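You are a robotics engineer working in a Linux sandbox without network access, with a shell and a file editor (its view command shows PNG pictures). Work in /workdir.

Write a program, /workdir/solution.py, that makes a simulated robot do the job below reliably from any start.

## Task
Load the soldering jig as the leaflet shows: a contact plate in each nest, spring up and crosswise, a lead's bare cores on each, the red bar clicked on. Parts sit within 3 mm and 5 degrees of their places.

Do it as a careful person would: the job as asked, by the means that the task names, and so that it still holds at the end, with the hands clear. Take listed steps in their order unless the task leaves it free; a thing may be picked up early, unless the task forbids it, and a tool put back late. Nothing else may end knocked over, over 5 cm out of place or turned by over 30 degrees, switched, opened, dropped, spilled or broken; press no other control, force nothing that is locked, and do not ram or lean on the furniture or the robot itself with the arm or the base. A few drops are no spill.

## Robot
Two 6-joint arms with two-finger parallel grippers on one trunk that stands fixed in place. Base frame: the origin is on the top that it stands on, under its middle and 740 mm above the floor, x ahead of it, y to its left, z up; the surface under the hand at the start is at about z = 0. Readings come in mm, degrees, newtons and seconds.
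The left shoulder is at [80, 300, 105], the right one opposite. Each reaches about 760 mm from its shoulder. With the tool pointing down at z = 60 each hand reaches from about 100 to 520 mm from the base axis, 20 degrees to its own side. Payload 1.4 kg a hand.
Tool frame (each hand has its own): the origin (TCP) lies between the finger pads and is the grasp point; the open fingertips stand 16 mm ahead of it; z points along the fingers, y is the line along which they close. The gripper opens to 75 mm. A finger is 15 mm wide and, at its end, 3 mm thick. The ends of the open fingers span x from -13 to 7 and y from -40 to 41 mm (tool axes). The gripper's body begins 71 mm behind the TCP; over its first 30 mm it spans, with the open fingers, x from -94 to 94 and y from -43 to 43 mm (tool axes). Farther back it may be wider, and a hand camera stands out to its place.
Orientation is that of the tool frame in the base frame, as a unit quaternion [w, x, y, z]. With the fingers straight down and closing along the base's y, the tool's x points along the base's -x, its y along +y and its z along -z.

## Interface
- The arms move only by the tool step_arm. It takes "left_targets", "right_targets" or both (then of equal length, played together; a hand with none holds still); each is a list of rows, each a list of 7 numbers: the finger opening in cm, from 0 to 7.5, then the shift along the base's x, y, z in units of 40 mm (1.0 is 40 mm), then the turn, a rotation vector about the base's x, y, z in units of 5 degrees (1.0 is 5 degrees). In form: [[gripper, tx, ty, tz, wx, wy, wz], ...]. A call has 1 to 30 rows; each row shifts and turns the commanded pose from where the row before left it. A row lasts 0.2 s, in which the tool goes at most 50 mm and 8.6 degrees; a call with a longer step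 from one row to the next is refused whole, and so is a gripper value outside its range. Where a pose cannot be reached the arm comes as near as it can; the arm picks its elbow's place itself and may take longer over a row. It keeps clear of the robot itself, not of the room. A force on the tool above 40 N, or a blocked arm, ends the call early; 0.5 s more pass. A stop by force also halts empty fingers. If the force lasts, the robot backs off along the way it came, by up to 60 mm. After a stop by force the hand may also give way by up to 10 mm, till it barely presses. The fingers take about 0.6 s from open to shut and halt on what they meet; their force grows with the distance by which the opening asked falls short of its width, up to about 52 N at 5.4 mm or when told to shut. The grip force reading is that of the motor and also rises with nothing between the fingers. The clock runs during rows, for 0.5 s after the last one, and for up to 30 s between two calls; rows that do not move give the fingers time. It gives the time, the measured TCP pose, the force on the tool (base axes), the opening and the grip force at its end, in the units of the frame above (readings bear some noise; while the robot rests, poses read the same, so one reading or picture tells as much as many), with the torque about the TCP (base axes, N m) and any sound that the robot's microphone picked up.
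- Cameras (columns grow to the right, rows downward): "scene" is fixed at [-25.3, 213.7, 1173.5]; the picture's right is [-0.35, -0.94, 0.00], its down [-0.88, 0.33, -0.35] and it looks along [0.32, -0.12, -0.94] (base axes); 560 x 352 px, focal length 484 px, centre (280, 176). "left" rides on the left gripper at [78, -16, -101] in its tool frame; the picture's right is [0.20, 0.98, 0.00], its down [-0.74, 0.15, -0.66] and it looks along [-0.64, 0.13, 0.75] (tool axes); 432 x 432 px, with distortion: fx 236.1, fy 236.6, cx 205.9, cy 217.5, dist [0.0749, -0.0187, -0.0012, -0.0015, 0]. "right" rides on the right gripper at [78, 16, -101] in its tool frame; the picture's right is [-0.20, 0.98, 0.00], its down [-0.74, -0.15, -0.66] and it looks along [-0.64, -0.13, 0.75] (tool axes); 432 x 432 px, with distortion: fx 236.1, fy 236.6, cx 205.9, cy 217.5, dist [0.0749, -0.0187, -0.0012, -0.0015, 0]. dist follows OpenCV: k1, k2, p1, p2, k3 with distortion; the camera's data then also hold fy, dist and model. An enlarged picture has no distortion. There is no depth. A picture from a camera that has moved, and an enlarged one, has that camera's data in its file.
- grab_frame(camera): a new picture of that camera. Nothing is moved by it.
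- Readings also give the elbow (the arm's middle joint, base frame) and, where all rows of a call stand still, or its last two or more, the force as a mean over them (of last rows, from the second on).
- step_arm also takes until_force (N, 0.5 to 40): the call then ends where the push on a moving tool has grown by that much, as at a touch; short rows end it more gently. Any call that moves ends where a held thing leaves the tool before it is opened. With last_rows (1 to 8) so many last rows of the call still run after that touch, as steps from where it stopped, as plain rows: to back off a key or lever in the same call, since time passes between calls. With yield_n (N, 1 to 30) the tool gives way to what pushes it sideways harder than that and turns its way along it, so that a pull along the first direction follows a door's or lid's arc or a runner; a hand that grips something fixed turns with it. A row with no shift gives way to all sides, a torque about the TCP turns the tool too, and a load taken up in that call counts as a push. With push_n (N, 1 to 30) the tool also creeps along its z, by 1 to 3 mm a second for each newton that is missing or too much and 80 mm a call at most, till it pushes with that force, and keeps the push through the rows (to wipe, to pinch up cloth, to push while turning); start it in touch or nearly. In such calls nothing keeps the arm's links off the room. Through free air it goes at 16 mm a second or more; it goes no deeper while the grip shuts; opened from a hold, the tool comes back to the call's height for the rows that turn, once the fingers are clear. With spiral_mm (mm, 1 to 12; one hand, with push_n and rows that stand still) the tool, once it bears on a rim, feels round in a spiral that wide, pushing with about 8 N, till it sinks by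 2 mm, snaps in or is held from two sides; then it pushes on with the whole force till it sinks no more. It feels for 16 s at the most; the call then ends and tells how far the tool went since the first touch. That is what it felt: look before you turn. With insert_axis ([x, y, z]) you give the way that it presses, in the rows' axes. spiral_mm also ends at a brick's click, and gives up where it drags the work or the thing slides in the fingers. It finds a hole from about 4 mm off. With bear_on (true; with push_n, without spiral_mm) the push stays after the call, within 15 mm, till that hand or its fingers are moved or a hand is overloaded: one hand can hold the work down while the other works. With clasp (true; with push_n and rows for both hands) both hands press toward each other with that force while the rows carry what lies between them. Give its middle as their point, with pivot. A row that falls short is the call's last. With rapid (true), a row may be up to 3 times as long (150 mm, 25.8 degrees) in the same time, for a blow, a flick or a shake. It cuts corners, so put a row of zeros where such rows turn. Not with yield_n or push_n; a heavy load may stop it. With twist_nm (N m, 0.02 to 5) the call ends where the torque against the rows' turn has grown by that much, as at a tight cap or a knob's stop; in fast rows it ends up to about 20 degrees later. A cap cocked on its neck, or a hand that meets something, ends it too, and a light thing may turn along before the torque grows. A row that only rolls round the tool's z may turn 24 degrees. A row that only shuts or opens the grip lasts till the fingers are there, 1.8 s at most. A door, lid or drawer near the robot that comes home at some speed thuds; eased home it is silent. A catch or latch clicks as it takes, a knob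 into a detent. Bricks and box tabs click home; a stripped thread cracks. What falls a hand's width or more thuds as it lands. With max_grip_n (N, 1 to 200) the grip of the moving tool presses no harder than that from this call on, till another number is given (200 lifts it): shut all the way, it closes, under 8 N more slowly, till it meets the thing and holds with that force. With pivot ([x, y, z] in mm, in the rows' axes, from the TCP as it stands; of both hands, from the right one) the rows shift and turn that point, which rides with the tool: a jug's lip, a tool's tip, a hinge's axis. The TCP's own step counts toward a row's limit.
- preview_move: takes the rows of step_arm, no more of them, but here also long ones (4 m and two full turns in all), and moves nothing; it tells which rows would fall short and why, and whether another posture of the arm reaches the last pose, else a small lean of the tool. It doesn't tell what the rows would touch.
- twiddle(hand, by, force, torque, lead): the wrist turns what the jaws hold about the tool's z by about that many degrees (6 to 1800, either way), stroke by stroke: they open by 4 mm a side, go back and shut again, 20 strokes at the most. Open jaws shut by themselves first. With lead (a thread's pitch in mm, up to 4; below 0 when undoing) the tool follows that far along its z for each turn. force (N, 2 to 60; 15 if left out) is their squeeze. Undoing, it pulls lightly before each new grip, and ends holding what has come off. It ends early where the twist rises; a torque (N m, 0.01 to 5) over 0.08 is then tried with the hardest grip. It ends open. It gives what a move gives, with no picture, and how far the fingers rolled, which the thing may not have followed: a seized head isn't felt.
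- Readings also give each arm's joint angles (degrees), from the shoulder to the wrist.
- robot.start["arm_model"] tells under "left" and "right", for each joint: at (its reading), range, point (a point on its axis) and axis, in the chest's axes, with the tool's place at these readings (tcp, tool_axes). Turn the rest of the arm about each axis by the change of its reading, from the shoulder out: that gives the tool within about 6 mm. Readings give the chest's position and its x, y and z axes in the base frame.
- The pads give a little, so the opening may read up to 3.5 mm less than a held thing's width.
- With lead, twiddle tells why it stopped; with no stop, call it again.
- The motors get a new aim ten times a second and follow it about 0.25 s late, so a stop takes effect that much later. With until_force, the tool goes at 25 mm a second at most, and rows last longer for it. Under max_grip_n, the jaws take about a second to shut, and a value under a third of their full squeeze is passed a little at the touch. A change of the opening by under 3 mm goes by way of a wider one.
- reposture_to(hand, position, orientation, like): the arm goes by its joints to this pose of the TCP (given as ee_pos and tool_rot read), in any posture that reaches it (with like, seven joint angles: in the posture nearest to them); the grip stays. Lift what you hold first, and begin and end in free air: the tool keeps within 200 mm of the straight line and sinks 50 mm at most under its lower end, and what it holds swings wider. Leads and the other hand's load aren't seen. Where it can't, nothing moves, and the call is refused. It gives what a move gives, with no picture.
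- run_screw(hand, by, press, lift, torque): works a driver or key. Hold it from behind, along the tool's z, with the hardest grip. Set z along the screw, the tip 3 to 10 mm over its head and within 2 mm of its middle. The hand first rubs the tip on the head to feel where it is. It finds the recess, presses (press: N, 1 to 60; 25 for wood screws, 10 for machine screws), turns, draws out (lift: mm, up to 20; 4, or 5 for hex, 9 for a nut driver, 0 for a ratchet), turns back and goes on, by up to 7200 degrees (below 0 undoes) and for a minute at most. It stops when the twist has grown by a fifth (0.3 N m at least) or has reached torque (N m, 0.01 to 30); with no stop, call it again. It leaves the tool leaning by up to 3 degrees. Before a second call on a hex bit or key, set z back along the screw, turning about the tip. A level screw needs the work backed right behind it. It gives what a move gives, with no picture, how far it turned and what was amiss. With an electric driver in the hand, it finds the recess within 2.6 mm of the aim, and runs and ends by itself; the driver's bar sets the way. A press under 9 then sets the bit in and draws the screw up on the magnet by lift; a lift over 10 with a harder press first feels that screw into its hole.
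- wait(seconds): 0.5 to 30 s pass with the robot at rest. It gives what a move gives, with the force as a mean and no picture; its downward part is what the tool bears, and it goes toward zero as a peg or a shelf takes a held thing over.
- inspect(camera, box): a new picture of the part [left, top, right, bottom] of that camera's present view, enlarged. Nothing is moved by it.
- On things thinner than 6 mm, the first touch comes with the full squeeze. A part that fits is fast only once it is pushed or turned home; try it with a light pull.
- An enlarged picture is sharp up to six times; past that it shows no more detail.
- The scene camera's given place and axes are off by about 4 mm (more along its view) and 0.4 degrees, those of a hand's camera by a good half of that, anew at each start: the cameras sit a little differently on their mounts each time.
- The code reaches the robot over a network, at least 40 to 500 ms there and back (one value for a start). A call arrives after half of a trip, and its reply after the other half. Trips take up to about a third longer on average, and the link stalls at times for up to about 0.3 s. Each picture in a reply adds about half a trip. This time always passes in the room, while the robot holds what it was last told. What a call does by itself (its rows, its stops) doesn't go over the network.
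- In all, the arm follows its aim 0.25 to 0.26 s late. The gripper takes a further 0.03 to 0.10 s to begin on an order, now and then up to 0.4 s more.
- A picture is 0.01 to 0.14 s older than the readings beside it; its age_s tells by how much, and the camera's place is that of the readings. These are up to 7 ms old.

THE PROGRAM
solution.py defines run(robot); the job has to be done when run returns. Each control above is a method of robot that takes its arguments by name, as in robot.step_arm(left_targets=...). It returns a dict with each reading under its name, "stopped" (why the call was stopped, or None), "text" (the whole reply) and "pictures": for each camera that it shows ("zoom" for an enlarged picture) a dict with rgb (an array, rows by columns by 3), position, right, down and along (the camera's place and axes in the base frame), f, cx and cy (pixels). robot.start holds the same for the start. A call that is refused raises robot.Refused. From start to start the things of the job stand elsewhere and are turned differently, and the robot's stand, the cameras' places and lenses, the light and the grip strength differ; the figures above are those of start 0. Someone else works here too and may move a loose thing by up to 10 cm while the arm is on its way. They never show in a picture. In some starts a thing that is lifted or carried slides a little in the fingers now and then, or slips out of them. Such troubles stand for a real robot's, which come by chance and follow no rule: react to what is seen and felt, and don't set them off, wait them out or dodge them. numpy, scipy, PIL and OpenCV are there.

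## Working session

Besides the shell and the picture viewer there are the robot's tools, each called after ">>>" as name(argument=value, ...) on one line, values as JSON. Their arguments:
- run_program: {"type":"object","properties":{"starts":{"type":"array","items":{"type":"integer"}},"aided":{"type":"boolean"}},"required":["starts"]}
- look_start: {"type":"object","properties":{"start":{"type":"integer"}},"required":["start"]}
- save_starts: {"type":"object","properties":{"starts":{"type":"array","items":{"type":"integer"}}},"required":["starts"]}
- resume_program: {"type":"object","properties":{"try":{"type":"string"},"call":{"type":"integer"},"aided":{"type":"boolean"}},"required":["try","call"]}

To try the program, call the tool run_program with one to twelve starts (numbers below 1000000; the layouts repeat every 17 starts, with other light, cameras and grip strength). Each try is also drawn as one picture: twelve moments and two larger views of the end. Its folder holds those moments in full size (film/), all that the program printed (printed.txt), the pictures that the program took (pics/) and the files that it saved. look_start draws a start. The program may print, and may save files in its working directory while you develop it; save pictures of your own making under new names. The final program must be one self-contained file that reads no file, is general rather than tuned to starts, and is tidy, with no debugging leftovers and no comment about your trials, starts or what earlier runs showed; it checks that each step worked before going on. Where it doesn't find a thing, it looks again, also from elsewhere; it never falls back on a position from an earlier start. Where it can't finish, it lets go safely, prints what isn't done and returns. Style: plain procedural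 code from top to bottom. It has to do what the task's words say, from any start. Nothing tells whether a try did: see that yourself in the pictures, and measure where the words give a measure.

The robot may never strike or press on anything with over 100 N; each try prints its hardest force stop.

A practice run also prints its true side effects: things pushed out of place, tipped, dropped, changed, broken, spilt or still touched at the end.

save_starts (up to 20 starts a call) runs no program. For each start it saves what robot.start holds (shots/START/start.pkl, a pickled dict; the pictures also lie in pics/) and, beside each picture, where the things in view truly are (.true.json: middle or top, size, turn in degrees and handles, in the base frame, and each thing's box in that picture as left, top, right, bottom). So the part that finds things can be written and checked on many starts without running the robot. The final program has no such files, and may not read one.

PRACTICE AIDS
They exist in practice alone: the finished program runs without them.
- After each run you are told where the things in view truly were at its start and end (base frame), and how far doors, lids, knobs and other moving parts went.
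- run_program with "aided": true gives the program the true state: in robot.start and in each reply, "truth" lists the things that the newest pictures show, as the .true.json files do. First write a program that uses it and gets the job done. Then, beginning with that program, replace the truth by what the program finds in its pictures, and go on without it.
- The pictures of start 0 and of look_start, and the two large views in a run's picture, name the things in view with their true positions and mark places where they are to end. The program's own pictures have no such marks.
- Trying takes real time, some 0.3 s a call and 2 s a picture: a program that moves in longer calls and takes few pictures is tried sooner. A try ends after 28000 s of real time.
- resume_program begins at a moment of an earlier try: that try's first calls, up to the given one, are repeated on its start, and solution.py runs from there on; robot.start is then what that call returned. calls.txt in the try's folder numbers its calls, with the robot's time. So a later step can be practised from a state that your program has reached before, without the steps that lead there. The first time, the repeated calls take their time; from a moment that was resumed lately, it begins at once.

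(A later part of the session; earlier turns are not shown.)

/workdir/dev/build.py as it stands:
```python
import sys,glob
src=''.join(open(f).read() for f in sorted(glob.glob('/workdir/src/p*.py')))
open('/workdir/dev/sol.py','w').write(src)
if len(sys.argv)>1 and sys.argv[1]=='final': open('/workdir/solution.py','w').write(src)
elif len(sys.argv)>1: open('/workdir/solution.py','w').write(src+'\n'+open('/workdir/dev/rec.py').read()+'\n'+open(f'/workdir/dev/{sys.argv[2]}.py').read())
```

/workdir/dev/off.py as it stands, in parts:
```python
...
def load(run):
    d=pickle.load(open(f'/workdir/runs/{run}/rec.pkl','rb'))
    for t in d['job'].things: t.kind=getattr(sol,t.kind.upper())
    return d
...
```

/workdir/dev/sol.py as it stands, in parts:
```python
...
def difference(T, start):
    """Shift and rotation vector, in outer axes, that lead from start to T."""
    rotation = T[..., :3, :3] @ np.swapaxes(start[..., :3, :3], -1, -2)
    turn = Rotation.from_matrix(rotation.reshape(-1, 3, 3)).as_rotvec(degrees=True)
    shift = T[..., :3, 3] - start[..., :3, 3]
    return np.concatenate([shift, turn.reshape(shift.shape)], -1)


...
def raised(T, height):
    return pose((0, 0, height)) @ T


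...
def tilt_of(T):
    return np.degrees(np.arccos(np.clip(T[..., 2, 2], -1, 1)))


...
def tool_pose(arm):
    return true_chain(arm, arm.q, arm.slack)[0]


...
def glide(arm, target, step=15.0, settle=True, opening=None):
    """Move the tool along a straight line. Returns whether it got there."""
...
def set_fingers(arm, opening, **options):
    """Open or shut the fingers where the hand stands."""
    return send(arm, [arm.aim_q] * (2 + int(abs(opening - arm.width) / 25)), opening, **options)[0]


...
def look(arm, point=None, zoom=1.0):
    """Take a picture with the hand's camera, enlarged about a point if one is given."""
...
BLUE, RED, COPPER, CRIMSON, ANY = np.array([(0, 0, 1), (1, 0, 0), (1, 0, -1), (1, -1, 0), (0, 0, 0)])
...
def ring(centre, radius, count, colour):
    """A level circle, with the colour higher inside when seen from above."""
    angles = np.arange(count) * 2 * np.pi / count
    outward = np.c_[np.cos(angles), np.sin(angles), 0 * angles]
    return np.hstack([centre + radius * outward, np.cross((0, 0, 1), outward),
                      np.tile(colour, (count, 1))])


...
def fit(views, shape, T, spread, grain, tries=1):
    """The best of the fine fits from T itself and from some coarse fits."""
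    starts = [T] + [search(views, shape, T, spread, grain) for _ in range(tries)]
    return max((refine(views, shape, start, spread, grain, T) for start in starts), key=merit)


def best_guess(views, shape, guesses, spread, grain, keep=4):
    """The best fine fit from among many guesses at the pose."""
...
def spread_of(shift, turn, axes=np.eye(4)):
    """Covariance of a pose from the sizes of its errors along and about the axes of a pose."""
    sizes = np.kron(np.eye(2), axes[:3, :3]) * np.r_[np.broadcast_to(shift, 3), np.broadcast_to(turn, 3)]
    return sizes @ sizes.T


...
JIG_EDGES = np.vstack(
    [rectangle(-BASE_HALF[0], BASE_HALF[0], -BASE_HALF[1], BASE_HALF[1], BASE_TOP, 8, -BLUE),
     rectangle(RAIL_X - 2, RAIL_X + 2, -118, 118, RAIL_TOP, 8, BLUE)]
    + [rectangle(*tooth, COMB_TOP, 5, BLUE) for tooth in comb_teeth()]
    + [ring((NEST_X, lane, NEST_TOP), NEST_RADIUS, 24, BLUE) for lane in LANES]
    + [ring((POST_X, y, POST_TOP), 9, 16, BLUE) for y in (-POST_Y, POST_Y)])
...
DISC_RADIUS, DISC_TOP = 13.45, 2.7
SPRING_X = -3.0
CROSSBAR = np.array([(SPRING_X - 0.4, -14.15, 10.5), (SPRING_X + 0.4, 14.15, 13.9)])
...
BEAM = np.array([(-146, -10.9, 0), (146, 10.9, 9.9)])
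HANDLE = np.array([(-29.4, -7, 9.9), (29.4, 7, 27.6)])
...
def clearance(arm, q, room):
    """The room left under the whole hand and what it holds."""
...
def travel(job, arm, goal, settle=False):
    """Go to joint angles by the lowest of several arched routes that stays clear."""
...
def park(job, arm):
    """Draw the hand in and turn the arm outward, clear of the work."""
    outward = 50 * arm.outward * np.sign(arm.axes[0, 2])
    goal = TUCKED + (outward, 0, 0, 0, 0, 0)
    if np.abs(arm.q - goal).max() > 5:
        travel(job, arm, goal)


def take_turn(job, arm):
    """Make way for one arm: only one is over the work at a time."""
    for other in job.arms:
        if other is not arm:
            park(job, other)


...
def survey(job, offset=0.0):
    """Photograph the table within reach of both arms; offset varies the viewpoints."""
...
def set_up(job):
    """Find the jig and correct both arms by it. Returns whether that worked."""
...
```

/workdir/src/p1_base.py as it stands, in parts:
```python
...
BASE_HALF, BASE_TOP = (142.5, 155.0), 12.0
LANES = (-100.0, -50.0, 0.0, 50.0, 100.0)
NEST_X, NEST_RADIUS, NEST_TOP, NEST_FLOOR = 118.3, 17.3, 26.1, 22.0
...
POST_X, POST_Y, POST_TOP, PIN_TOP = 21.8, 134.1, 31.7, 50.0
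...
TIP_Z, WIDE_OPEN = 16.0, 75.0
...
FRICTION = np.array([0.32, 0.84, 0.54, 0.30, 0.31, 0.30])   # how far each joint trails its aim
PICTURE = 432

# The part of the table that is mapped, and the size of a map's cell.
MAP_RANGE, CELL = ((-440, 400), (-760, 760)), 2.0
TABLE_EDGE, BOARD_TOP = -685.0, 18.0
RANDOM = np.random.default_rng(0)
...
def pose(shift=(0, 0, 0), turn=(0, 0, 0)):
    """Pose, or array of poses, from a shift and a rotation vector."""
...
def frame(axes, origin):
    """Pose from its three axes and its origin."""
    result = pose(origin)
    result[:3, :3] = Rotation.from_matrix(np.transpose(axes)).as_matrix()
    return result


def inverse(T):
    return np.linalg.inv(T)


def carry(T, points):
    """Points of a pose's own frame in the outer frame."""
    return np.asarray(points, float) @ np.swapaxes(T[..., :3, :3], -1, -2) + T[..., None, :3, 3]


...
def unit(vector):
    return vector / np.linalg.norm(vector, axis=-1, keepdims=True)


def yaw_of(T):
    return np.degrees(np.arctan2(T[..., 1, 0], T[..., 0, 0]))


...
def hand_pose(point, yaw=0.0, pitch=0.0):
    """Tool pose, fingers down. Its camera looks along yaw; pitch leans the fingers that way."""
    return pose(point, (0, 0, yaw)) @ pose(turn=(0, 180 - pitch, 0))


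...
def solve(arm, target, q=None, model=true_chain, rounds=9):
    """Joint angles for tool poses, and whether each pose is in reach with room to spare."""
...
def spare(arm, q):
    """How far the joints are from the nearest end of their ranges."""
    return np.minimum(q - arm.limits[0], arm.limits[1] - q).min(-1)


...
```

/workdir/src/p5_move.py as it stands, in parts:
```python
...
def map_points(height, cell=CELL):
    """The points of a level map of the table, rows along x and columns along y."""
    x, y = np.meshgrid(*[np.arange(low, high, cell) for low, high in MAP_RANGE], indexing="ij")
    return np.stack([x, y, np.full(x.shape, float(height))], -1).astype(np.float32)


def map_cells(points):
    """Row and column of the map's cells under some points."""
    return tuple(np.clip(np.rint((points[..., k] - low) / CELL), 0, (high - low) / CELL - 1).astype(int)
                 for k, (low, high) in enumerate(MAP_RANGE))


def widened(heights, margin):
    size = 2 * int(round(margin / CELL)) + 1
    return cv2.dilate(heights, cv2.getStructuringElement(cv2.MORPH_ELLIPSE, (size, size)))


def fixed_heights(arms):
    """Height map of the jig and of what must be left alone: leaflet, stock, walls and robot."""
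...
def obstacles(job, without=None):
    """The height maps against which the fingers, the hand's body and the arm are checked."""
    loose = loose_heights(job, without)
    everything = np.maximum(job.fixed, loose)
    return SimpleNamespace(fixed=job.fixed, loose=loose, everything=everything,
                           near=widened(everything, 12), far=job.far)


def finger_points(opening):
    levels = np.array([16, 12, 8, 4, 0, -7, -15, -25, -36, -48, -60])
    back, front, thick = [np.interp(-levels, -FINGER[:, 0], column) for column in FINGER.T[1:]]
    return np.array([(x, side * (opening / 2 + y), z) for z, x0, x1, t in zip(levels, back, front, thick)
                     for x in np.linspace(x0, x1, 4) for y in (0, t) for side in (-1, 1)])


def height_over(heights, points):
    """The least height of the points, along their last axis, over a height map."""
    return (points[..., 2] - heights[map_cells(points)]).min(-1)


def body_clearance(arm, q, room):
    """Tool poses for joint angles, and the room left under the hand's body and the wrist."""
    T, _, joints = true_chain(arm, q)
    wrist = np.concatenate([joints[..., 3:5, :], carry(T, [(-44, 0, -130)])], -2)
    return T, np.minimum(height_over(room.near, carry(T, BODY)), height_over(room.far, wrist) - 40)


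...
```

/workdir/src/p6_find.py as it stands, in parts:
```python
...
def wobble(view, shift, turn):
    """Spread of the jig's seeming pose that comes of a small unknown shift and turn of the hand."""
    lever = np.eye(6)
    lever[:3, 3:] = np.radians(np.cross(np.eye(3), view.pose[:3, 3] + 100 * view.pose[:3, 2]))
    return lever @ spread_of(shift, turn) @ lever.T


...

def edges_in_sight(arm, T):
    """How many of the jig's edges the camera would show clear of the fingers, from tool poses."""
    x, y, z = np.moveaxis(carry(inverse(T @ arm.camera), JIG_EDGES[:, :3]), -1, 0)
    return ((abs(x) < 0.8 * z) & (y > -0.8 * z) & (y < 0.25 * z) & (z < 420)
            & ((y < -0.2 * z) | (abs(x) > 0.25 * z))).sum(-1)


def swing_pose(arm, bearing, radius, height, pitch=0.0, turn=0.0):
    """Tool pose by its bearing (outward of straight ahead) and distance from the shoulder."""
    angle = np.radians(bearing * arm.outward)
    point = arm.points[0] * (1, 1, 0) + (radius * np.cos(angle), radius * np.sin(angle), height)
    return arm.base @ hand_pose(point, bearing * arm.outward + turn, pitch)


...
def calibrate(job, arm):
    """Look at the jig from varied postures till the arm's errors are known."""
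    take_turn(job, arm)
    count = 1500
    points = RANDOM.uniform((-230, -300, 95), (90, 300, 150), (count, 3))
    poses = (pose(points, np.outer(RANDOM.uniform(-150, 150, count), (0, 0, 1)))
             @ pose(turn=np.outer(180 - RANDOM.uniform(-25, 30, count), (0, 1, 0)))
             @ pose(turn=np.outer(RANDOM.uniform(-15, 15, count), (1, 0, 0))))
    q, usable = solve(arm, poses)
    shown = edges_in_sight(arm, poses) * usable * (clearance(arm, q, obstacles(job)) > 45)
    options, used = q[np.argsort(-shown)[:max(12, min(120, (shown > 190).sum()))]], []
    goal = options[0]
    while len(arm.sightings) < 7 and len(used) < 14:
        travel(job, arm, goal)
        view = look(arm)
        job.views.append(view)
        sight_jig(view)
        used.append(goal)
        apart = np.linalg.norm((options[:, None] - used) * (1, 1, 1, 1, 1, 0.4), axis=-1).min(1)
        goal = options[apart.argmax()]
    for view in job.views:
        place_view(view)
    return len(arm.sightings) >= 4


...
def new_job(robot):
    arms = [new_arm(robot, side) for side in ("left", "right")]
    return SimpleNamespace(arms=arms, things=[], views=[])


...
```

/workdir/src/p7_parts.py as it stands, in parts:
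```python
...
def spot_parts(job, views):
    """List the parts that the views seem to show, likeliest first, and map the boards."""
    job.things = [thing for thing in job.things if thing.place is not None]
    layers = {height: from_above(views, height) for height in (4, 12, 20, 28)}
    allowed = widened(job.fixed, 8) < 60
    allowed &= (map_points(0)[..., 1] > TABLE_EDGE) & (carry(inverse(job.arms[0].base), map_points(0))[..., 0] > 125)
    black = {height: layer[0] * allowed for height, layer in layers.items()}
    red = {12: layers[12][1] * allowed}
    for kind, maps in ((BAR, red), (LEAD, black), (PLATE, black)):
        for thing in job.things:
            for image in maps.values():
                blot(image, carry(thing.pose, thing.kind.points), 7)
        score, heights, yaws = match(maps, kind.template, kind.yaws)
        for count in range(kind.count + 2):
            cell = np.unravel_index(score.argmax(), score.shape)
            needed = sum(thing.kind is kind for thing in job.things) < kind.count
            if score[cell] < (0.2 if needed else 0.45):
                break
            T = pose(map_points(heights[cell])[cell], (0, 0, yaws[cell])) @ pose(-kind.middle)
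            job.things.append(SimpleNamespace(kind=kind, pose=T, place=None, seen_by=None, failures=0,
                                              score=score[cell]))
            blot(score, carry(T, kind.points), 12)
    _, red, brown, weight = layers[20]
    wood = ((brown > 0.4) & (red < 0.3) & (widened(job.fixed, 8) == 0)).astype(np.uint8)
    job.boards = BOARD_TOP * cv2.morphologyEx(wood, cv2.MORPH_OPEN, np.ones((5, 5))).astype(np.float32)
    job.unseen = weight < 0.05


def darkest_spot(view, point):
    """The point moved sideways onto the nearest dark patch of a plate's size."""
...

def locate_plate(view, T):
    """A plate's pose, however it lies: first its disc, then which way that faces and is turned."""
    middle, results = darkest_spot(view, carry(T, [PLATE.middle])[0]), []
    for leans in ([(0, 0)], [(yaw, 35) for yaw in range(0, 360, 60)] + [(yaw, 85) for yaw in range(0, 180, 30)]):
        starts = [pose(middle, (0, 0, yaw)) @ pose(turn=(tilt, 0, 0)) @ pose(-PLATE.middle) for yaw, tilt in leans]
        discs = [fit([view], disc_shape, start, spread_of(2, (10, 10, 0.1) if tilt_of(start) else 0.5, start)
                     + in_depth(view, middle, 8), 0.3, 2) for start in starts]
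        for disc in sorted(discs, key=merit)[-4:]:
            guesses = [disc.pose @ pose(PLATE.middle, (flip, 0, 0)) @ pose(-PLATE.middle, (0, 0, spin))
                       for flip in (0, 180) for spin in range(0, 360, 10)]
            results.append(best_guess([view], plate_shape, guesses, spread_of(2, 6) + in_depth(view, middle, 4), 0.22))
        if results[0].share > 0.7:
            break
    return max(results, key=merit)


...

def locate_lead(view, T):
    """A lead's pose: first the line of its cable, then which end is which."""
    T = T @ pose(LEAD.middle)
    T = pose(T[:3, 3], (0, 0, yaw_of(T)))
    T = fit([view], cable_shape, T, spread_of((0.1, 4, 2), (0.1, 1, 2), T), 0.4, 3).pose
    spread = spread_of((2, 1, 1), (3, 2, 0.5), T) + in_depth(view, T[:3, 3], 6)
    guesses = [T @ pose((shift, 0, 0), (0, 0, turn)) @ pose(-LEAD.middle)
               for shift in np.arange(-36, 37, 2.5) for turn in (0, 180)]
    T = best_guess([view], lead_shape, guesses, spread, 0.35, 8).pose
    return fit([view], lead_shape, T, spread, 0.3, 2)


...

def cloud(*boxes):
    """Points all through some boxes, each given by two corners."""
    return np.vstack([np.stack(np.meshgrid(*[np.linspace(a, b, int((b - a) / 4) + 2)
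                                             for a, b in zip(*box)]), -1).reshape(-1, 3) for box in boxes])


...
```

```bash
cd /workdir; python3 - <<'E'
s=open('/workdir/src/p7_parts.py').read()
a=s.index('def cloud(')
s=s[:a].rstrip()+'\n'
s=s.replace('''def locate_plate(view, T):
    """A plate's pose, however it lies: first its disc, then which way that faces and is turned."""
    middle, results = darkest_spot(view, carry(T, [PLATE.middle])[0]), []
''','''def locate_plate(views, T):
    """A plate's pose, however it lies: first its disc, then which way that faces and is turned."""
    view = views[-1]
    middle, results = darkest_spot(view, carry(T, [PLATE.middle])[0]), []
''')
a=s.index('def locate_lead(')
s=s[:a]+'''def locate_lead(views, T):
    """A lead's pose: first the line of its cable, then which end is which."""
    T = T @ pose(LEAD.middle)
    T = pose(T[:3, 3], (0, 0, yaw_of(T)))
    T = fit(views, cable_shape, T, spread_of((0.1, 4, 6), (0.1, 4, 2), T), 0.4, 4).pose
    spread = spread_of((2, 1, 2), (2, 1, 0.5), T)
    guesses = [T @ pose((shift, 0, 0), (0, 0, turn)) @ pose(-LEAD.middle)
               for shift in np.arange(-36, 37, 2.5) for turn in (0, 180)]
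    T = best_guess(views, lead_shape, guesses, spread, 0.35, 8).pose
    return fit(views, lead_shape, T, spread, 0.3, 2)


def locate_bar(views, T):
    return fit(views, bar_shape, T, spread_of((7, 4, 4), (1.5, 2, 1.5), T), 0.35, 4)
'''
s=s.replace("seen_by=None, failures=0,\n                                              score=score[cell]))","seen_by=None, score=score[cell]))")
open('/workdir/src/p7_parts.py','w').write(s)
s=open('/workdir/src/p6_find.py').read()
a=s.index('def edges_in_sight('); b=s.index('def swing_pose(')
s=s[:a]+'''def in_sight(arm, T, points):
    """How many of the points the camera would show clear of the fingers, from tool poses."""
    x, y, z = np.moveaxis(carry(inverse(T @ arm.camera), points), -1, 0)
    return ((abs(x) < 0.8 * z) & (y > -0.8 * z) & (y < 0.25 * z) & (z < 420)
            & ((y < -0.15 * z) | (abs(x) > 0.25 * z))).sum(-1)


'''+s[b:]
s=s.replace("edges_in_sight(arm, poses)","in_sight(arm, poses, JIG_EDGES[:, :3])")
s=s.replace('''def in_sight(''','''def align(arm):
    """Correct the hand's pose where it stands by a picture of the jig."""
    view = look(arm)
    result = fit([view], jig_shape, np.eye(4), wobble(view, 1.5, 0.25), 0.4)
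    if result.edges >= 40 and result.share > 0.35:
        arm.fix = inverse(result.pose) @ arm.fix
    return result


def in_sight(''')
open('/workdir/src/p6_find.py','w').write(s)
E
cat > src/p8_kinds.py <<'E'


# ---------------------------------------------------------------------------------------------
# The three kinds of parts: how they look from above, how to hold them and where they belong

def cloud(*boxes):
    """Points all through some boxes, each given by two corners."""
    return np.vstack([np.stack(np.meshgrid(*[np.linspace(a, b, int((b - a) / 4) + 2)
                                             for a, b in zip(*box)]), -1).reshape(-1, 3) for box in boxes])


def grasp(tips, yaw, pitch, opening, focus, effort=0.0):
    """A grasp in the part's frame. The fingers reach down to tips; the camera watches focus."""
    hand = hand_pose((0, 0, 0), yaw, pitch)
    shift = tips - carry(hand, [(0.5, 0, TIP_Z - 4)])[0]
    shift[2] = tips[2] - carry(hand, finger_points(0))[:, 2].min()
    return SimpleNamespace(hand=pose(shift) @ hand, opening=opening, focus=focus,
                           effort=effort + (pitch / 25) ** 2)


PITCHES = (-30, -20, -10, 0, 10, 20, 28, 35)
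PLATE = SimpleNamespace(
    name="plate", count=5, shape=plate_shape, locate=locate_plate, middle=np.array([0, 0, 1.5]),
    template=lambda x, y: np.select([np.hypot(x, y) < 11.5, abs(np.hypot(x, y) - 19) < 3], [1, -1]),
    yaws=[0], points=np.vstack([cloud(CROSSBAR, ((-8, -8, 0), (8, 8, 3))), ring((0, 0, 3), 13, 16, ANY)[:, :3]]),
    hull=np.vstack([ring((0, 0, 0), DISC_RADIUS, 12, ANY)[:, :3], CROSSBAR]),
    lying=np.eye(4), viewpoints=[(15, 0, 70)], zooms=(4, 4), lip=8.0, keys=[(0, 0, 0)],
    grasps=[grasp((SPRING_X, 0, 5.8), yaw, pitch, 12, (0, 0, 5)) for yaw in (-90, 90) for pitch in PITCHES],
    places=pose([(NEST_X, lane, NEST_FLOOR) for lane in LANES], (0, 0, 180)))
LEAD = SimpleNamespace(
    name="lead", count=5, shape=lead_shape, locate=locate_lead, middle=np.array([82.0, 0, 0]),
    template=lambda x, y: (x < 86) * np.select([y < 2.5, abs(y - 9) < 2], [1, -1]), yaws=range(0, 180, 3),
    points=cloud(((-38, -10, 0), (-16, 10, 2)), ((-16, -4, 0), (4, 4, 5)), ((4, -2, 0), (208, 2, 3))),
    hull=np.array([(-38, -11, -2), (-38, 11, -2), (0, 0, -6.5), (208, -5, -1), (208, 5, -1)]
                  + [(x, 0, -3) for x in range(10, 200, 10)]),
    lying=pose((0, 0, 6.5), (0, 1.2, 0)), viewpoints=[(-15, 0, 110), (45, 0, 110)], zooms=(1, 2),
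    lip=11.0, keys=[(0, 0, 0), (136, 0, 0)],
    grasps=[grasp((x, 0, -4.5), yaw, pitch, 16, (focus, 0, 0), effort) for pitch in PITCHES
            for x, yaw, focus, effort in ((58, 0, 18, 0), (46, 0, 10, 0.5), (70, 0, 22, 0.5), (112, 180, 150, 1.5))],
    places=pose([(-93.8, lane, 29.2) for lane in LANES]))
BAR = SimpleNamespace(
    name="bar", count=1, shape=bar_shape, locate=locate_bar, middle=np.array([0, 0, 12.0]),
    template=lambda x, y: np.select([(x < 146) & (y < 10), (x < 156) & (y < 22)], [1, -1]),
    yaws=range(0, 180, 3), points=cloud(BEAM, HANDLE),
    hull=np.array([(x, y, 0) for x in np.linspace(-146, 146, 30) for y in (-11, 11)]),
    lying=np.eye(4), viewpoints=[(-15, 0, 120), (45, 0, 120)], zooms=(1, 2),
    lip=22.0, keys=[(-POST_Y, 0, 0), (POST_Y, 0, 0)],
    grasps=[grasp((0, 0, 12.5), yaw, pitch, 28, (focus, 0, 15))
            for yaw, focus in ((0, -40), (180, 40)) for pitch in PITCHES],
    places=pose((POST_X, 0, POST_TOP), [(0, 0, -90), (0, 0, 90)]))


# ---------------------------------------------------------------------------------------------
# Planning

def backed_off(hand, distance):
    """Hand poses drawn back as steeply upward as the plane of the pads allows."""
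    closing = hand[..., :3, 1]
    return pose(distance * unit((0, 0, 1) - closing * closing[..., 2:])) @ hand


def effort_of(arm, hands, opening, room, hover=HOVER):
    """How awkward it is to open or shut the fingers at these hand poses; infinite if it can't be done."""
    effort = np.full(len(hands), np.inf)
    wrists = carry(inverse(arm.base) @ hands, [(-44, 0, -166)])[:, 0] - arm.points[0]
    near = np.flatnonzero(np.hypot(wrists[:, 0], wrists[:, 1]) < 540)
    if len(near):
        q, usable = solve(arm, hands[near])
        above, free = solve(arm, backed_off(hands[near], hover), q, rounds=4)
        fingers = carry(hands[near], finger_points(opening))
        gap = body_clearance(arm, q, room)[1]
        usable &= free & (gap > 3) & (height_over(room.fixed, fingers) > -3)
        effort[near] = np.where(usable, (
            12 / np.maximum(np.minimum(spare(arm, q), spare(arm, above)), 1) + np.clip(55 - above[:, 2], 0, 99) / 6
            + np.clip(15 - gap, 0, 99) / 4 + np.clip(-height_over(room.loose, fingers), 0, 99) / 2
            + np.clip(-height_over(room.close, fingers), 0, 10) / 5), np.inf)
    return effort


def efforts(job, kind, poses, room, hover=HOVER):
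    """Effort by arm, grasp and pose of the part."""
    return np.array([[effort_of(arm, poses @ way.hand, way.opening, room, hover) + way.effort
                      for way in kind.grasps] for arm in job.arms])


def free_spots(job, kind, room, count=700):
    """Poses in which a part could be laid down clear of everything."""
    draws = RANDOM.uniform((-260, -640, 0, 0, 0, -180), (140, 640, 0, 0, 0, 180), (20000, 6))
    draws[:8000, 1] = RANDOM.normal(job.arms[0].base[1, 3], 130, 8000)
    draws[:, 2] = BASE_TOP * (kind is PLATE) * (np.abs(draws[:, :2]) < np.subtract(BASE_HALF, 20)).all(1)
    spots = pose(draws[:, :3], draws[:, 3:]) @ pose(-kind.middle * (1, 1, 0)) @ kind.lying
    points = carry(spots, kind.hull)
    cells = map_cells(points)
    clear = (widened(room.everything, 16)[cells] == draws[:, 2:3]) & ~job.unseen[cells]
    inside = (points[..., 1] > TABLE_EDGE + 30) & (carry(inverse(job.arms[0].base), points)[..., 0] > 125)
    return spots[(clear & inside).all(1)][:count]


def plan(job, thing, goals):
    """The next move that brings a part toward one of the goals: arm, grasp, target, and the goal's
    number if the target is one. Where no grasp serves both ends, the target is a spot between."""
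    kind, room = thing.kind, obstacles(job, thing)
    taking = efforts(job, kind, thing.pose[None], room)
    onward, targets = efforts(job, kind, goals, room, kind.lip + 8), goals
    if not (taking + onward).min() < 14:
        spots = free_spots(job, kind, room)
        laying, holding = efforts(job, kind, spots, room), onward.min(2, keepdims=True)
        for _ in range(3):
            by_spot = laying + (laying + holding).min((0, 1)) + 5
            holding = np.minimum(holding, by_spot.min(2, keepdims=True, initial=np.inf))
        onward, targets = np.concatenate([onward, by_spot], 2), np.concatenate([goals, spots])
    total = taking + onward
    if np.isfinite(total.min()):
        arm, way, target = np.unravel_index(total.argmin(), total.shape)
        return SimpleNamespace(arm=job.arms[arm], grasp=kind.grasps[way], target=targets[target],
                               goal=target if target < len(goals) else None, effort=total.min())
E
python3 - <<'E'
s=open('/workdir/src/p1_base.py').read()
s=s.replace("PICTURE = 432\n","PICTURE = 432\nHOVER = 28.0                                                # the hand's height for a last look\n")
open('/workdir/src/p1_base.py','w').write(s)
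s=open('/workdir/src/p5_move.py').read()
s=s.replace('''everything=everything,
                           near=''','''everything=everything,
                           close=widened(everything, 4), near=''')
open('/workdir/src/p5_move.py','w').write(s)
E
cat > tmp/p.py <<'E'
# planner over all layouts, from truth
import sys; sys.path.insert(0,'/workdir/dev')
from off import *
for s in map(int,sys.argv[1:]):
    T={}
    for f in glob.glob(f'shots/{s}/**/*.true.json',recursive=True):
        d=json.load(open(f)); d=d if isinstance(d,list) else d.get('things',d)
        for t in d: T[(t['name'],tuple(t['centre']))]=t
    T=list(T.values()); tin=[t for t in T if 'tin' in t['name']]
    o=np.array([tin[0]['centre'][0]-253,tin[0]['centre'][1]+510,0]) if tin else {0:(377,0,0),10:(327,0,0),16:(327,-50,0)}[s]
    class R: start=pickle.load(open(f'shots/{s}/start.pkl','rb'))
    job=new_job(R)
    for a in job.arms: a.base=pose(-np.array(o))
    job.fixed=fixed_heights(job.arms); job.far=widened(job.fixed,46); job.boards=np.zeros_like(job.fixed); job.unseen=job.fixed>9999
    for t in T:
        P=pose(np.array(t['centre'])-o,(0,0,t['yaw']))
        k=PLATE if 'contact' in t['name'] else LEAD if 'stripped' in t['name'] else BAR if 'clamp bar' in t['name'] else None
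        if k: job.things.append(SimpleNamespace(kind=k,place=None,pose=P@{'plate':pose((0,0,-7)),'lead':pose(turn=(0,0,90))@pose((-83.3,0,0)),'bar':pose((0,0,-14))}[k.name]))
        elif 'rack' in t['name'] or 'board' in t['name']:
            h=np.array(t['size'])/2; L=carry(inverse(P),map_points(0)); job.boards[(abs(L[...,:2])<h[:2]).all(-1)]=18
    out=[]; t0=time.time()
    for k in (PLATE,LEAD,BAR):
        L=[t for t in job.things if t.kind is k]; free=list(range(len(k.places)))
        for th in L:
            st=''
            for n in range(5):
                idx=free if k is not LEAD else free[:1]
                m=plan(job,th,k.places[idx])
                if m is None: st+='FAIL'; break
                th.pose=m.target; st+=m.arm.side[0].upper()+'%.0f'%m.effort
                if m.goal is not None: st+='>%d'%idx[m.goal]; free.remove(idx[m.goal]); break
            out.append(st)
        out.append('|')
    print(s,o[:2],*out,'%.0fs'%(time.time()-t0),flush=True)
E
(python3 tmp/p.py 0 1 2 3 4 5 6 7 8 > tmp/o1.txt 2>&1 &) ; sleep 2; python3 tmp/p.py 9 10 11 12 13 14 15 16; sleep 20; cat tmp/o1.txt
```

```text
9 [377. 250.] L3>0 L1>2 L2>1 L2>4 | L2>0 L2>1 L10>2 L2>3 L10L1>4 | L3>0 | 23s
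10 (327, 0) FAIL R1>0 R2>1 R8L1>4 L7>3 | L2>0 L2>1 L2>2 L2>3 L14>4 | R1>0 | 38s
11 [327.  50.] R8L1>4 R11L1>3 R3>0 | L1>0 L2>1 L2>2 L1>3 | R2>0 | 35s
12 [377. 250.] L2>4 L2>3 L7>0 L1>2 L1>1 | L1>0 L2>1 L2>2 L10L1>3 | L2>0 | 27s
13 [377. 150.] R8L1>4 L1>3 R9L1>2 | L1>0 L2>1 L2>2 L2>3 L2>4 | R8>1 | 32s
14 [377. 250.] L2>2 L1>4 L2>3 L2>1 L2>0 | L3>0 L2>1 L2>2 L2>3 L3>4 | R7L1>0 | 25s
15 [327. 200.] L1>3 L4>0 R9L1>4 L1>2 | L1>0 L2>1 L2>2 L2>3 FAIL | R9>0 | 32s
16 (327, -50) R1>0 R1>1 R2>2 R4>3 | L5>0 L3>1 L2>2 L2>3 L1>4 | R1>1 | 22s
0 (377, 0) L2>4 R3>0 R3>1 L4>3 R6>2 | L3>0 L2>1 L1>2 R4>3 L1>4 | R2>1 | 18s
1 [377. 150.] L1>4 L2>3 L2>2 L2>1 L4>0 | L1>0 L2>1 L2>2 L10L1>3 L1>4 | R7L1>0 | 37s
2 [327.  50.] R2>0 L1>4 R3>1 L4>2 R6>3 | L10R1>0 L2>1 L2>2 L2>3 L5>4 | R2>1 | 35s
3 [377. 250.] L2>0 L7>4 L2>2 L1>3 L2>1 | L2>0 L13L2>1 L2>2 L2>3 L2>4 | R7L1>0 | 37s
4 [377. 250.] L1>2 L5>4 L2>1 L1>3 R8L1>0 | L2>0 L1>1 L2>2 L2>3 | R7L1>0 | 28s
5 [377. 250.] L1>4 L2>3 L2>2 L2>1 L2>0 | L12L2>0 L2>1 L1>2 L2>3 L2>4 | L3>0 | 31s
6 [ 327. -100.] R1>0 R1>1 R2>2 R2>3 | L17L13>0 R2>1 L9L2>2 L2>3 | R1>1 | 41s
7 [327. 200.] L2>2 L2>4 L1>3 L1>1 | L1>0 L2>1 L2>2 L2>3 | R9>1 | 16s
```

```bash
cd /workdir; cat > src/p9_handle.py <<'E'


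# ---------------------------------------------------------------------------------------------
# Handling a part

def viewing_postures(job, arm, thing):
    """The handiest joint angles from which an arm sees a part from all its viewpoints, and their cost."""
    kind, middle = thing.kind, carry(thing.pose, [thing.kind.middle])[0]
    offsets = np.array(kind.viewpoints, float)
    hands = np.array([hand_pose(middle, yaw, pitch) for yaw in range(0, 360, 15) for pitch in (-15, 0, 15, 30)])
    hands = hands @ pose(-offsets.mean(0))
    hands = pose(np.outer(offsets[:, 0] - offsets[:, 0].mean(), thing.pose[:3, 1]))[:, None] @ hands
    q, usable = solve(arm, hands)
    hidden = 1 - in_sight(arm, hands, carry(thing.pose, kind.hull)) / len(kind.hull)
    cost = (30 * hidden + np.abs((q - arm.q) * (1, 1, 1, 1, 1, 0.4)).max(-1) / 40 + 10 / spare(arm, q).clip(1)
            + (55 - q[..., 2]).clip(0) / 8 + (180 - tilt_of(hands)) / 15 + RANDOM.uniform(0, 1, len(q[0])))
    cost = np.where(usable & (clearance(arm, q, obstacles(job)) > 20), cost, np.inf).max(0)
    return q[:, cost.argmin()], cost.min()


def examine(job, thing, arms):
    """Look closely at a part with the handiest of some arms. Returns whether it was recognised."""
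    for _ in range(2):
        (postures, cost), arm = min(((viewing_postures(job, arm, thing), arm) for arm in arms),
                                    key=lambda option: option[0][1])
        if np.isinf(cost):
            return False
        take_turn(job, arm)
        views, arm.opening = [], 12
        for q in postures:
            travel(job, arm, q)
            views.append(look(arm, carry(thing.pose, [thing.kind.middle])[0], thing.kind.zooms[0]))
        result = thing.kind.locate(views, thing.pose)
        note("examine", thing, result, views)
        if recognised(result):
            thing.pose, thing.seen_by = result.pose, arm
            return True
    return False


def recognised(result):
    return result.edges >= 30 and result.share > 0.45


def sight_part(arm, kind, T, focus, spread):
    """Fit a part that is expected at T in an enlarged picture of the point focus."""
    view = look(arm, carry(T, [focus])[0], kind.zooms[1])
    centre = carry(T, [focus])[0] - T[:3, 3]
    lever = np.eye(6)
    lever[:3, 3:] = -np.radians(np.cross(np.eye(3), centre)).T
    result = fit([view], kind.shape, T, lever @ spread @ lever.T, 0.25, 2)
    note("sight", SimpleNamespace(kind=kind, pose=T), result, [view])
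    return result


def check_grip(arm):
    """See how the held part sits in the fingers. Returns whether it is still there."""
    tool = tool_pose(arm)
    for looseness in (1, 3):
        spread = spread_of((1.5 * looseness, 0.7, 1.0 * looseness), (1, 1.5 * looseness, 1), tool)
        result = sight_part(arm, arm.held.kind, tool @ arm.grip, arm.grasp.focus, spread)
        if recognised(result):
            arm.grip = inverse(tool) @ result.pose
            return True
    return False


def pick_up(job, arm, thing, way):
    """Take a part up with a grasp. Returns whether the hand then holds it."""
    arm.opening = way.opening
    if not travel(job, arm, solve(arm, backed_off(thing.pose @ way.hand, HOVER))[0]):
        return False
    turn = (3, 3, 3) if thing.kind is PLATE else (2, 0.7, 1)
    result = sight_part(arm, thing.kind, thing.pose, way.focus, spread_of((2.5, 2.5, 1), turn, thing.pose))
    if not recognised(result):
        return False
    thing.pose = result.pose
    hand = thing.pose @ way.hand
    for _ in range(3):
        glide(arm, hand)
        miss = (inverse(hand) @ tool_pose(arm))[:3, 3]
        note("at grasp", miss, arm.force)
        if np.abs(miss).max() < 1.5:
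            break
    set_fingers(arm, 0)
    miss = (inverse(tool_pose(arm)) @ hand)[:3, 3]
    arm.held, arm.grasp, arm.grip = thing, way, pose(miss * (1, 0, 1)) @ inverse(way.hand)
    glide(arm, raised(tool_pose(arm), HOVER), settle=False)
    note("lifted", arm.width, arm.force)
    return check_grip(arm)


def misplacement(kind, T, target):
    """How far a part's key points are from where they belong: the most sideways, the most upward."""
    miss = carry(T, kind.keys) - carry(target, kind.keys)
    return np.hypot(miss[:, 0], miss[:, 1]).max(), miss[:, 2].max()


def lower_in(arm, target):
    """Steer the held part into its place on the jig by eye. Returns whether it went in."""
    kind = arm.held.kind
    for _ in range(3):
        for _ in range(6):
            glide(arm, raised(target, kind.lip) @ inverse(arm.grip))
            align(arm)
            aside, above = misplacement(kind, tool_pose(arm) @ arm.grip, target)
            note("hover", aside, above)
            if aside < 0.7:
                break
        glide(arm, target @ inverse(arm.grip), step=4)
        align(arm)
        if not check_grip(arm):
            return False
        aside, above = misplacement(kind, tool_pose(arm) @ arm.grip, target)
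        note("down", aside, above, arm.force, difference(tool_pose(arm) @ arm.grip, target))
        if aside < 1.6 and above < 2.2:
            return True
    return False


def let_go(arm):
    """Open the fingers and draw the hand back."""
    thing, arm.held = arm.held, None
    thing.pose = tool_pose(arm) @ arm.grip
    set_fingers(arm, arm.grasp.opening)
    glide(arm, backed_off(tool_pose(arm), HOVER), settle=False)


def put_down(job, arm, target, exact):
    """Carry the held part to a target and leave it there. Returns whether it is seen lying there."""
    thing = arm.held
    travel(job, arm, solve(arm, raised(target, HOVER + 8) @ inverse(arm.grip))[0])
    if exact:
        align(arm)
    if not check_grip(arm):
        return False
    if exact:
        lower_in(arm, target)
    else:
        glide(arm, raised(target, 1) @ inverse(arm.grip))
    let_go(arm)
    if exact:
        align(arm)
    result = sight_part(arm, thing.kind, thing.pose, arm.grasp.focus, spread_of(1.5, 2, thing.pose))
    if recognised(result):
        thing.pose, thing.seen_by = result.pose, arm
    note("left", difference(thing.pose, target))
    return recognised(result)
E
cat > src/pa_main.py <<'E'


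# ---------------------------------------------------------------------------------------------
# The job

def seated(kind, T, target):
    aside, above = misplacement(kind, T, target)
    return aside < 2.0 and abs(above) < 2.5 and np.abs(difference(T, target)[3:]).max() < 4


def bring(job, thing, goals, exact=True):
    """Move a part, in several moves if need be, to one of the goals. Returns that goal's number."""
    for _ in range(7):
        checkpoint(job)
        move = plan(job, thing, goals)
        if move is None:
            return None
        note("plan", thing.kind.name, move.arm.side, move.goal, move.effort, move.target[:3, 3],
             difference(move.grasp.hand, pose(turn=(0, 180, 0))))
        arm = move.arm
        if thing.seen_by is not arm and not examine(job, thing, [arm]):
            return None
        take_turn(job, arm)
        if (pick_up(job, arm, thing, move.grasp)
                and put_down(job, arm, move.target, exact and move.goal is not None)):
            if move.goal is not None and (not exact or seated(thing.kind, thing.pose, move.target)):
                return move.goal
        else:
            arm.held = None
            if not examine(job, thing, [arm]):
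                return None
    return None


def loose_parts(job, kind):
    return [thing for thing in job.things if thing.kind is kind and thing.place is None]


def on_jig(thing):
    return (np.abs(carry(thing.pose, thing.kind.points)[:, :2]) < BASE_HALF).all(1).mean() > 0.3


def load(job, kind):
    """Bring all parts of one kind to their places. Returns whether that worked."""
    for _ in range(kind.count + 8):
        taken = [thing.place for thing in job.things if thing.kind is kind and thing.place is not None]
        if len(taken) == kind.count:
            return True
        if len(taken) + len(loose_parts(job, kind)) < kind.count:
            spot_parts(job, survey(job, RANDOM.uniform(-1, 1)))
            continue
        empty = [place for place in range(len(kind.places)) if place not in taken]
        thing = max(loose_parts(job, kind), key=lambda thing: thing.score + on_jig(thing))
        if kind is LEAD:
            empty = empty[:1]
        goal = bring(job, thing, kind.places[empty]) if thing.seen_by or examine(job, thing, job.arms) else None
        if goal is None:
            job.things = [other for other in job.things if other is not thing]
        else:
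            thing.place = empty[goal]
    return False
E
cat > dev/rec.py <<'E'
import pickle, time, traceback, copy, os
np.set_printoptions(precision=1, suppress=True, linewidth=170)
REC=None
class Rec:
    def __init__(s, robot):
        global REC; REC=s
        s._r=robot; s.start=robot.start; s.Refused=robot.Refused; s.n=0; s.truth={}; s.t=robot.start.get('t',0); s.views=[]; s.shown=[]; s.reply=robot.start; s.note(robot.start); s.file=open('log.txt','w')
    def note(s,r):
        for t in r.get('truth') or []: s.truth[(t['name'],tuple(t['centre']))]=t
    def __getattr__(s,n):
        def f(**k):
            r=getattr(s._r,n)(**k); s.n+=1; s.note(r); s.t=r.get('t',s.t); s.reply=r
            if n!='inspect':
                odd=[l for l in r['text'].split('\n') if any(w in l for w in ('leant','out of reach','thud','sound','click','heard'))]
                if r['stopped'] or odd: note('   !',r['stopped'],odd)
            return r
        return f
def slim(v):
    v=SimpleNamespace(**vars(v)); v.maps={}; v.arm=v.arm.side; v.rgb=cv2.imencode('.jpg',v.rgb,[1,96])[1]; v.free=cv2.imencode('.png',v.free)[1]; return v
def note(what,*a):
    if what in('examine','sight'):
        th,r,V=a; REC.shown.append((REC.n,what,th.kind.name,th.pose,r.pose,r.share,[slim(v) for v in V]))
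        a=(th.kind.name,'#%d'%(len(REC.shown)-1),'at',r.pose[:3,3],'yaw %.0f tilt %.0f'%(yaw_of(r.pose),tilt_of(r.pose)),'moved',difference(r.pose,th.pose),'share %.2f/%d'%(r.share,r.edges))
    print(REC.n,'%.0f'%REC.t,what,*['%.2f'%x if isinstance(x,float) else x for x in a],file=REC.file,flush=True)
def checkpoint(job):
    j=copy.copy(job); j.views=[]; j.arms=[copy.copy(a) for a in job.arms]; j.things=[copy.copy(t) for t in job.things]
    for a in j.arms: a.robot=None; a.sightings=[]; a.lens={k:v for k,v in a.lens.items() if k!='rgb'}; a.held=None; a.grasp=None
    for t in j.things: t.kind=t.kind.name; t.seen_by=t.seen_by and t.seen_by.side
    import gzip; pickle.dump(j,gzip.open('cp%d.pkl'%REC.n,'wb',1)); note('checkpoint')
def restore(robot,path):
    import gzip; job=pickle.load(gzip.open(path)); robot.n=int(path.split('cp')[-1][:-4])
    for a in job.arms: a.robot=robot
    for t in job.things: t.kind=globals()[t.kind.upper()]; t.seen_by={a.side:a for a in job.arms}.get(t.seen_by)
    return job
def finish():
    pickle.dump(REC.shown,open('shown.pkl','wb')); pickle.dump(REC.views,open('views.pkl','wb'))
_spot=spot_parts
def spot_parts(job,views):
    _spot(job,views); REC.views.append([slim(v) for v in views])
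    note('spotted',*['%s%s%.2f'%(t.kind.name[0],carry(t.pose,[t.kind.middle])[0].round().astype(int),t.score) for t in job.things if t.place is None])
_align=align
def align(arm):
    r=_align(arm); note('    align',carry(r.pose,[tool_pose(arm)[:3,3]])[0]-tool_pose(arm)[:3,3],difference(r.pose,np.eye(4))[3:].round(2).tolist(),'%.2f/%d'%(r.share,r.edges)); return r
E
cat > dev/t_job.py <<'E'
def run(robot):
    robot=Rec(robot)
    try:
        if robot.t>1: job=restore(robot,open('/workdir/tmp/resume.txt').read().strip())
        else:
            job=new_job(robot); note('set up',set_up(job),[len(a.sightings) for a in job.arms])
            spot_parts(job,survey(job)+job.views)
        for kind in (PLATE,LEAD,BAR): note('LOADED',kind.name,load(job,kind))
        checkpoint(job)
        for a in job.arms: park(job,a)
    except Exception: note(traceback.format_exc()); print(traceback.format_exc())
    finish()
E
python3 dev/build.py dev t_job; python3 -c "import solution"
```

```text
(no output)
```

>>> run_program(starts=[12,5])

```text
start 12: the program ran to its end; ended at 1042 s after 591 calls; force stops 0; side effects: none; picture: runs/018_start12/film.png
truly, at the start (base frame, mm): riveted contact plate middle [446.0, 155.0, 19.0], turned 104.0 degrees; stripped lead middle [288.0, 727.0, 5.0], turned -47.0 degrees; riveted contact plate middle [258.0, -61.0, 7.0], turned -5.0 degrees; riveted contact plate middle [344.0, -219.0, 7.0], turned -168.0 degrees; stripped lead middle [364.0, 557.0, 21.0], turned -82.0 degrees; riveted contact plate middle [324.0, 257.0, 19.0], turned -145.0 degrees; stripped lead middle [370.0, 510.0, 21.0], turned -82.0 degrees; riveted contact plate middle [385.0, 265.0, 19.0], turned 176.0 degrees; stripped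 lead middle [292.0, 426.0, 5.0], turned 87.0 degrees; clamp bar middle [204.0, -156.0, 14.0], turned -3.0 degrees; leaflet middle [641.0, 237.0, 133.0], turned -92.0 degrees; shut rosin tin middle [630.0, -260.0, 11.0], turned -65.0 degrees; lead rack middle [363.0, 557.0, 11.0], turned -82.0 degrees; plate board middle [420.0, -15.0, 9.0], turned -90.0 degrees; plate board middle [320.0, -15.0, 9.0], turned -90.0 degrees; half-used wire spool middle [660.0, -150.0, 14.0], turned 110.0 degrees
truly, at the end (base frame, mm): riveted contact plate middle [496.0, 199.0, 29.0], turned 180.0 degrees; stripped lead middle [364.0, 300.0, 29.0], turned -90.0 degrees; riveted contact plate middle [496.0, 299.0, 29.0], turned 180.0 degrees; stripped lead middle [365.0, 200.0, 27.0], turned -90.0 degrees; riveted contact plate middle [495.0, 151.0, 29.0], turned 180.0 degrees; stripped lead middle [365.0, 250.0, 27.0], turned -90.0 degrees; riveted contact plate middle [496.0, 351.0, 29.0], turned -180.0 degrees; stripped lead middle [364.0, 350.0, 29.0], turned -90.0 degrees; riveted contact plate middle [496.0, 249.0, 29.0], turned 180.0 degrees; stripped lead middle [366.0, 150.0, 27.0], turned -90.0 degrees; clamp bar middle [399.0, 250.0, 46.0], turned -90.0 degrees; lead rack middle [363.0, 557.0, 11.0], turned -82.0 degrees

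start 5: the program ran to its end; ended at 1586 s after 1174 calls; force stops 0; side effects: none; picture: runs/018_start5/film.png
truly, at the start (base frame, mm): riveted contact plate middle [241.0, 52.0, 7.0], turned -120.0 degrees; stripped lead middle [272.0, 741.0, 5.0], turned 105.0 degrees; riveted contact plate middle [372.0, -11.0, 7.0], turned 47.0 degrees; stripped lead middle [367.0, 619.0, 21.0], turned -97.0 degrees; riveted contact plate middle [470.0, 127.0, 19.0], turned 1.0 degrees; stripped lead middle [246.0, 296.0, 17.0], turned 169.0 degrees; riveted contact plate middle [453.0, 204.0, 19.0], turned 139.0 degrees; stripped lead middle [355.0, 525.0, 21.0], turned -97.0 degrees; riveted contact plate middle [421.0, 47.0, 7.0], turned -81.0 degrees; stripped lead middle [349.0, 479.0, 21.0], turned -97.0 degrees; clamp bar middle [225.0, -164.0, 14.0], turned -11.0 degrees; leaflet middle [635.0, 264.0, 133.0], turned -89.0 degrees; shut rosin tin middle [630.0, -260.0, 11.0], turned -65.0 degrees; plate board middle [428.0, -40.0, 9.0], turned -85.0 degrees; lead rack middle [360.0, 572.0, 11.0], turned -97.0 degrees; plate board middle [320.0, -15.0, 9.0], turned -90.0 degrees
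truly, at the end (base frame, mm): riveted contact plate middle [495.0, 301.0, 29.0], turned -180.0 degrees; stripped lead middle [355.0, 113.0, 26.0], turned 108.0 degrees; riveted contact plate middle [495.0, 200.0, 29.0], turned 180.0 degrees; stripped lead middle [367.0, 619.0, 21.0], turned -97.0 degrees; riveted contact plate middle [495.0, 350.0, 29.0], turned 180.0 degrees; stripped lead middle [364.0, 150.0, 29.0], turned -90.0 degrees; riveted contact plate middle [495.0, 249.0, 29.0], turned 180.0 degrees; stripped lead middle [355.0, 525.0, 21.0], turned -97.0 degrees; riveted contact plate middle [496.0, 151.0, 29.0], turned -180.0 degrees; stripped lead middle [349.0, 479.0, 21.0], turned -97.0 degrees; clamp bar middle [399.0, 250.0, 49.0], turned -90.0 degrees; lead rack middle [360.0, 572.0, 11.0], turned -97.0 degrees
```

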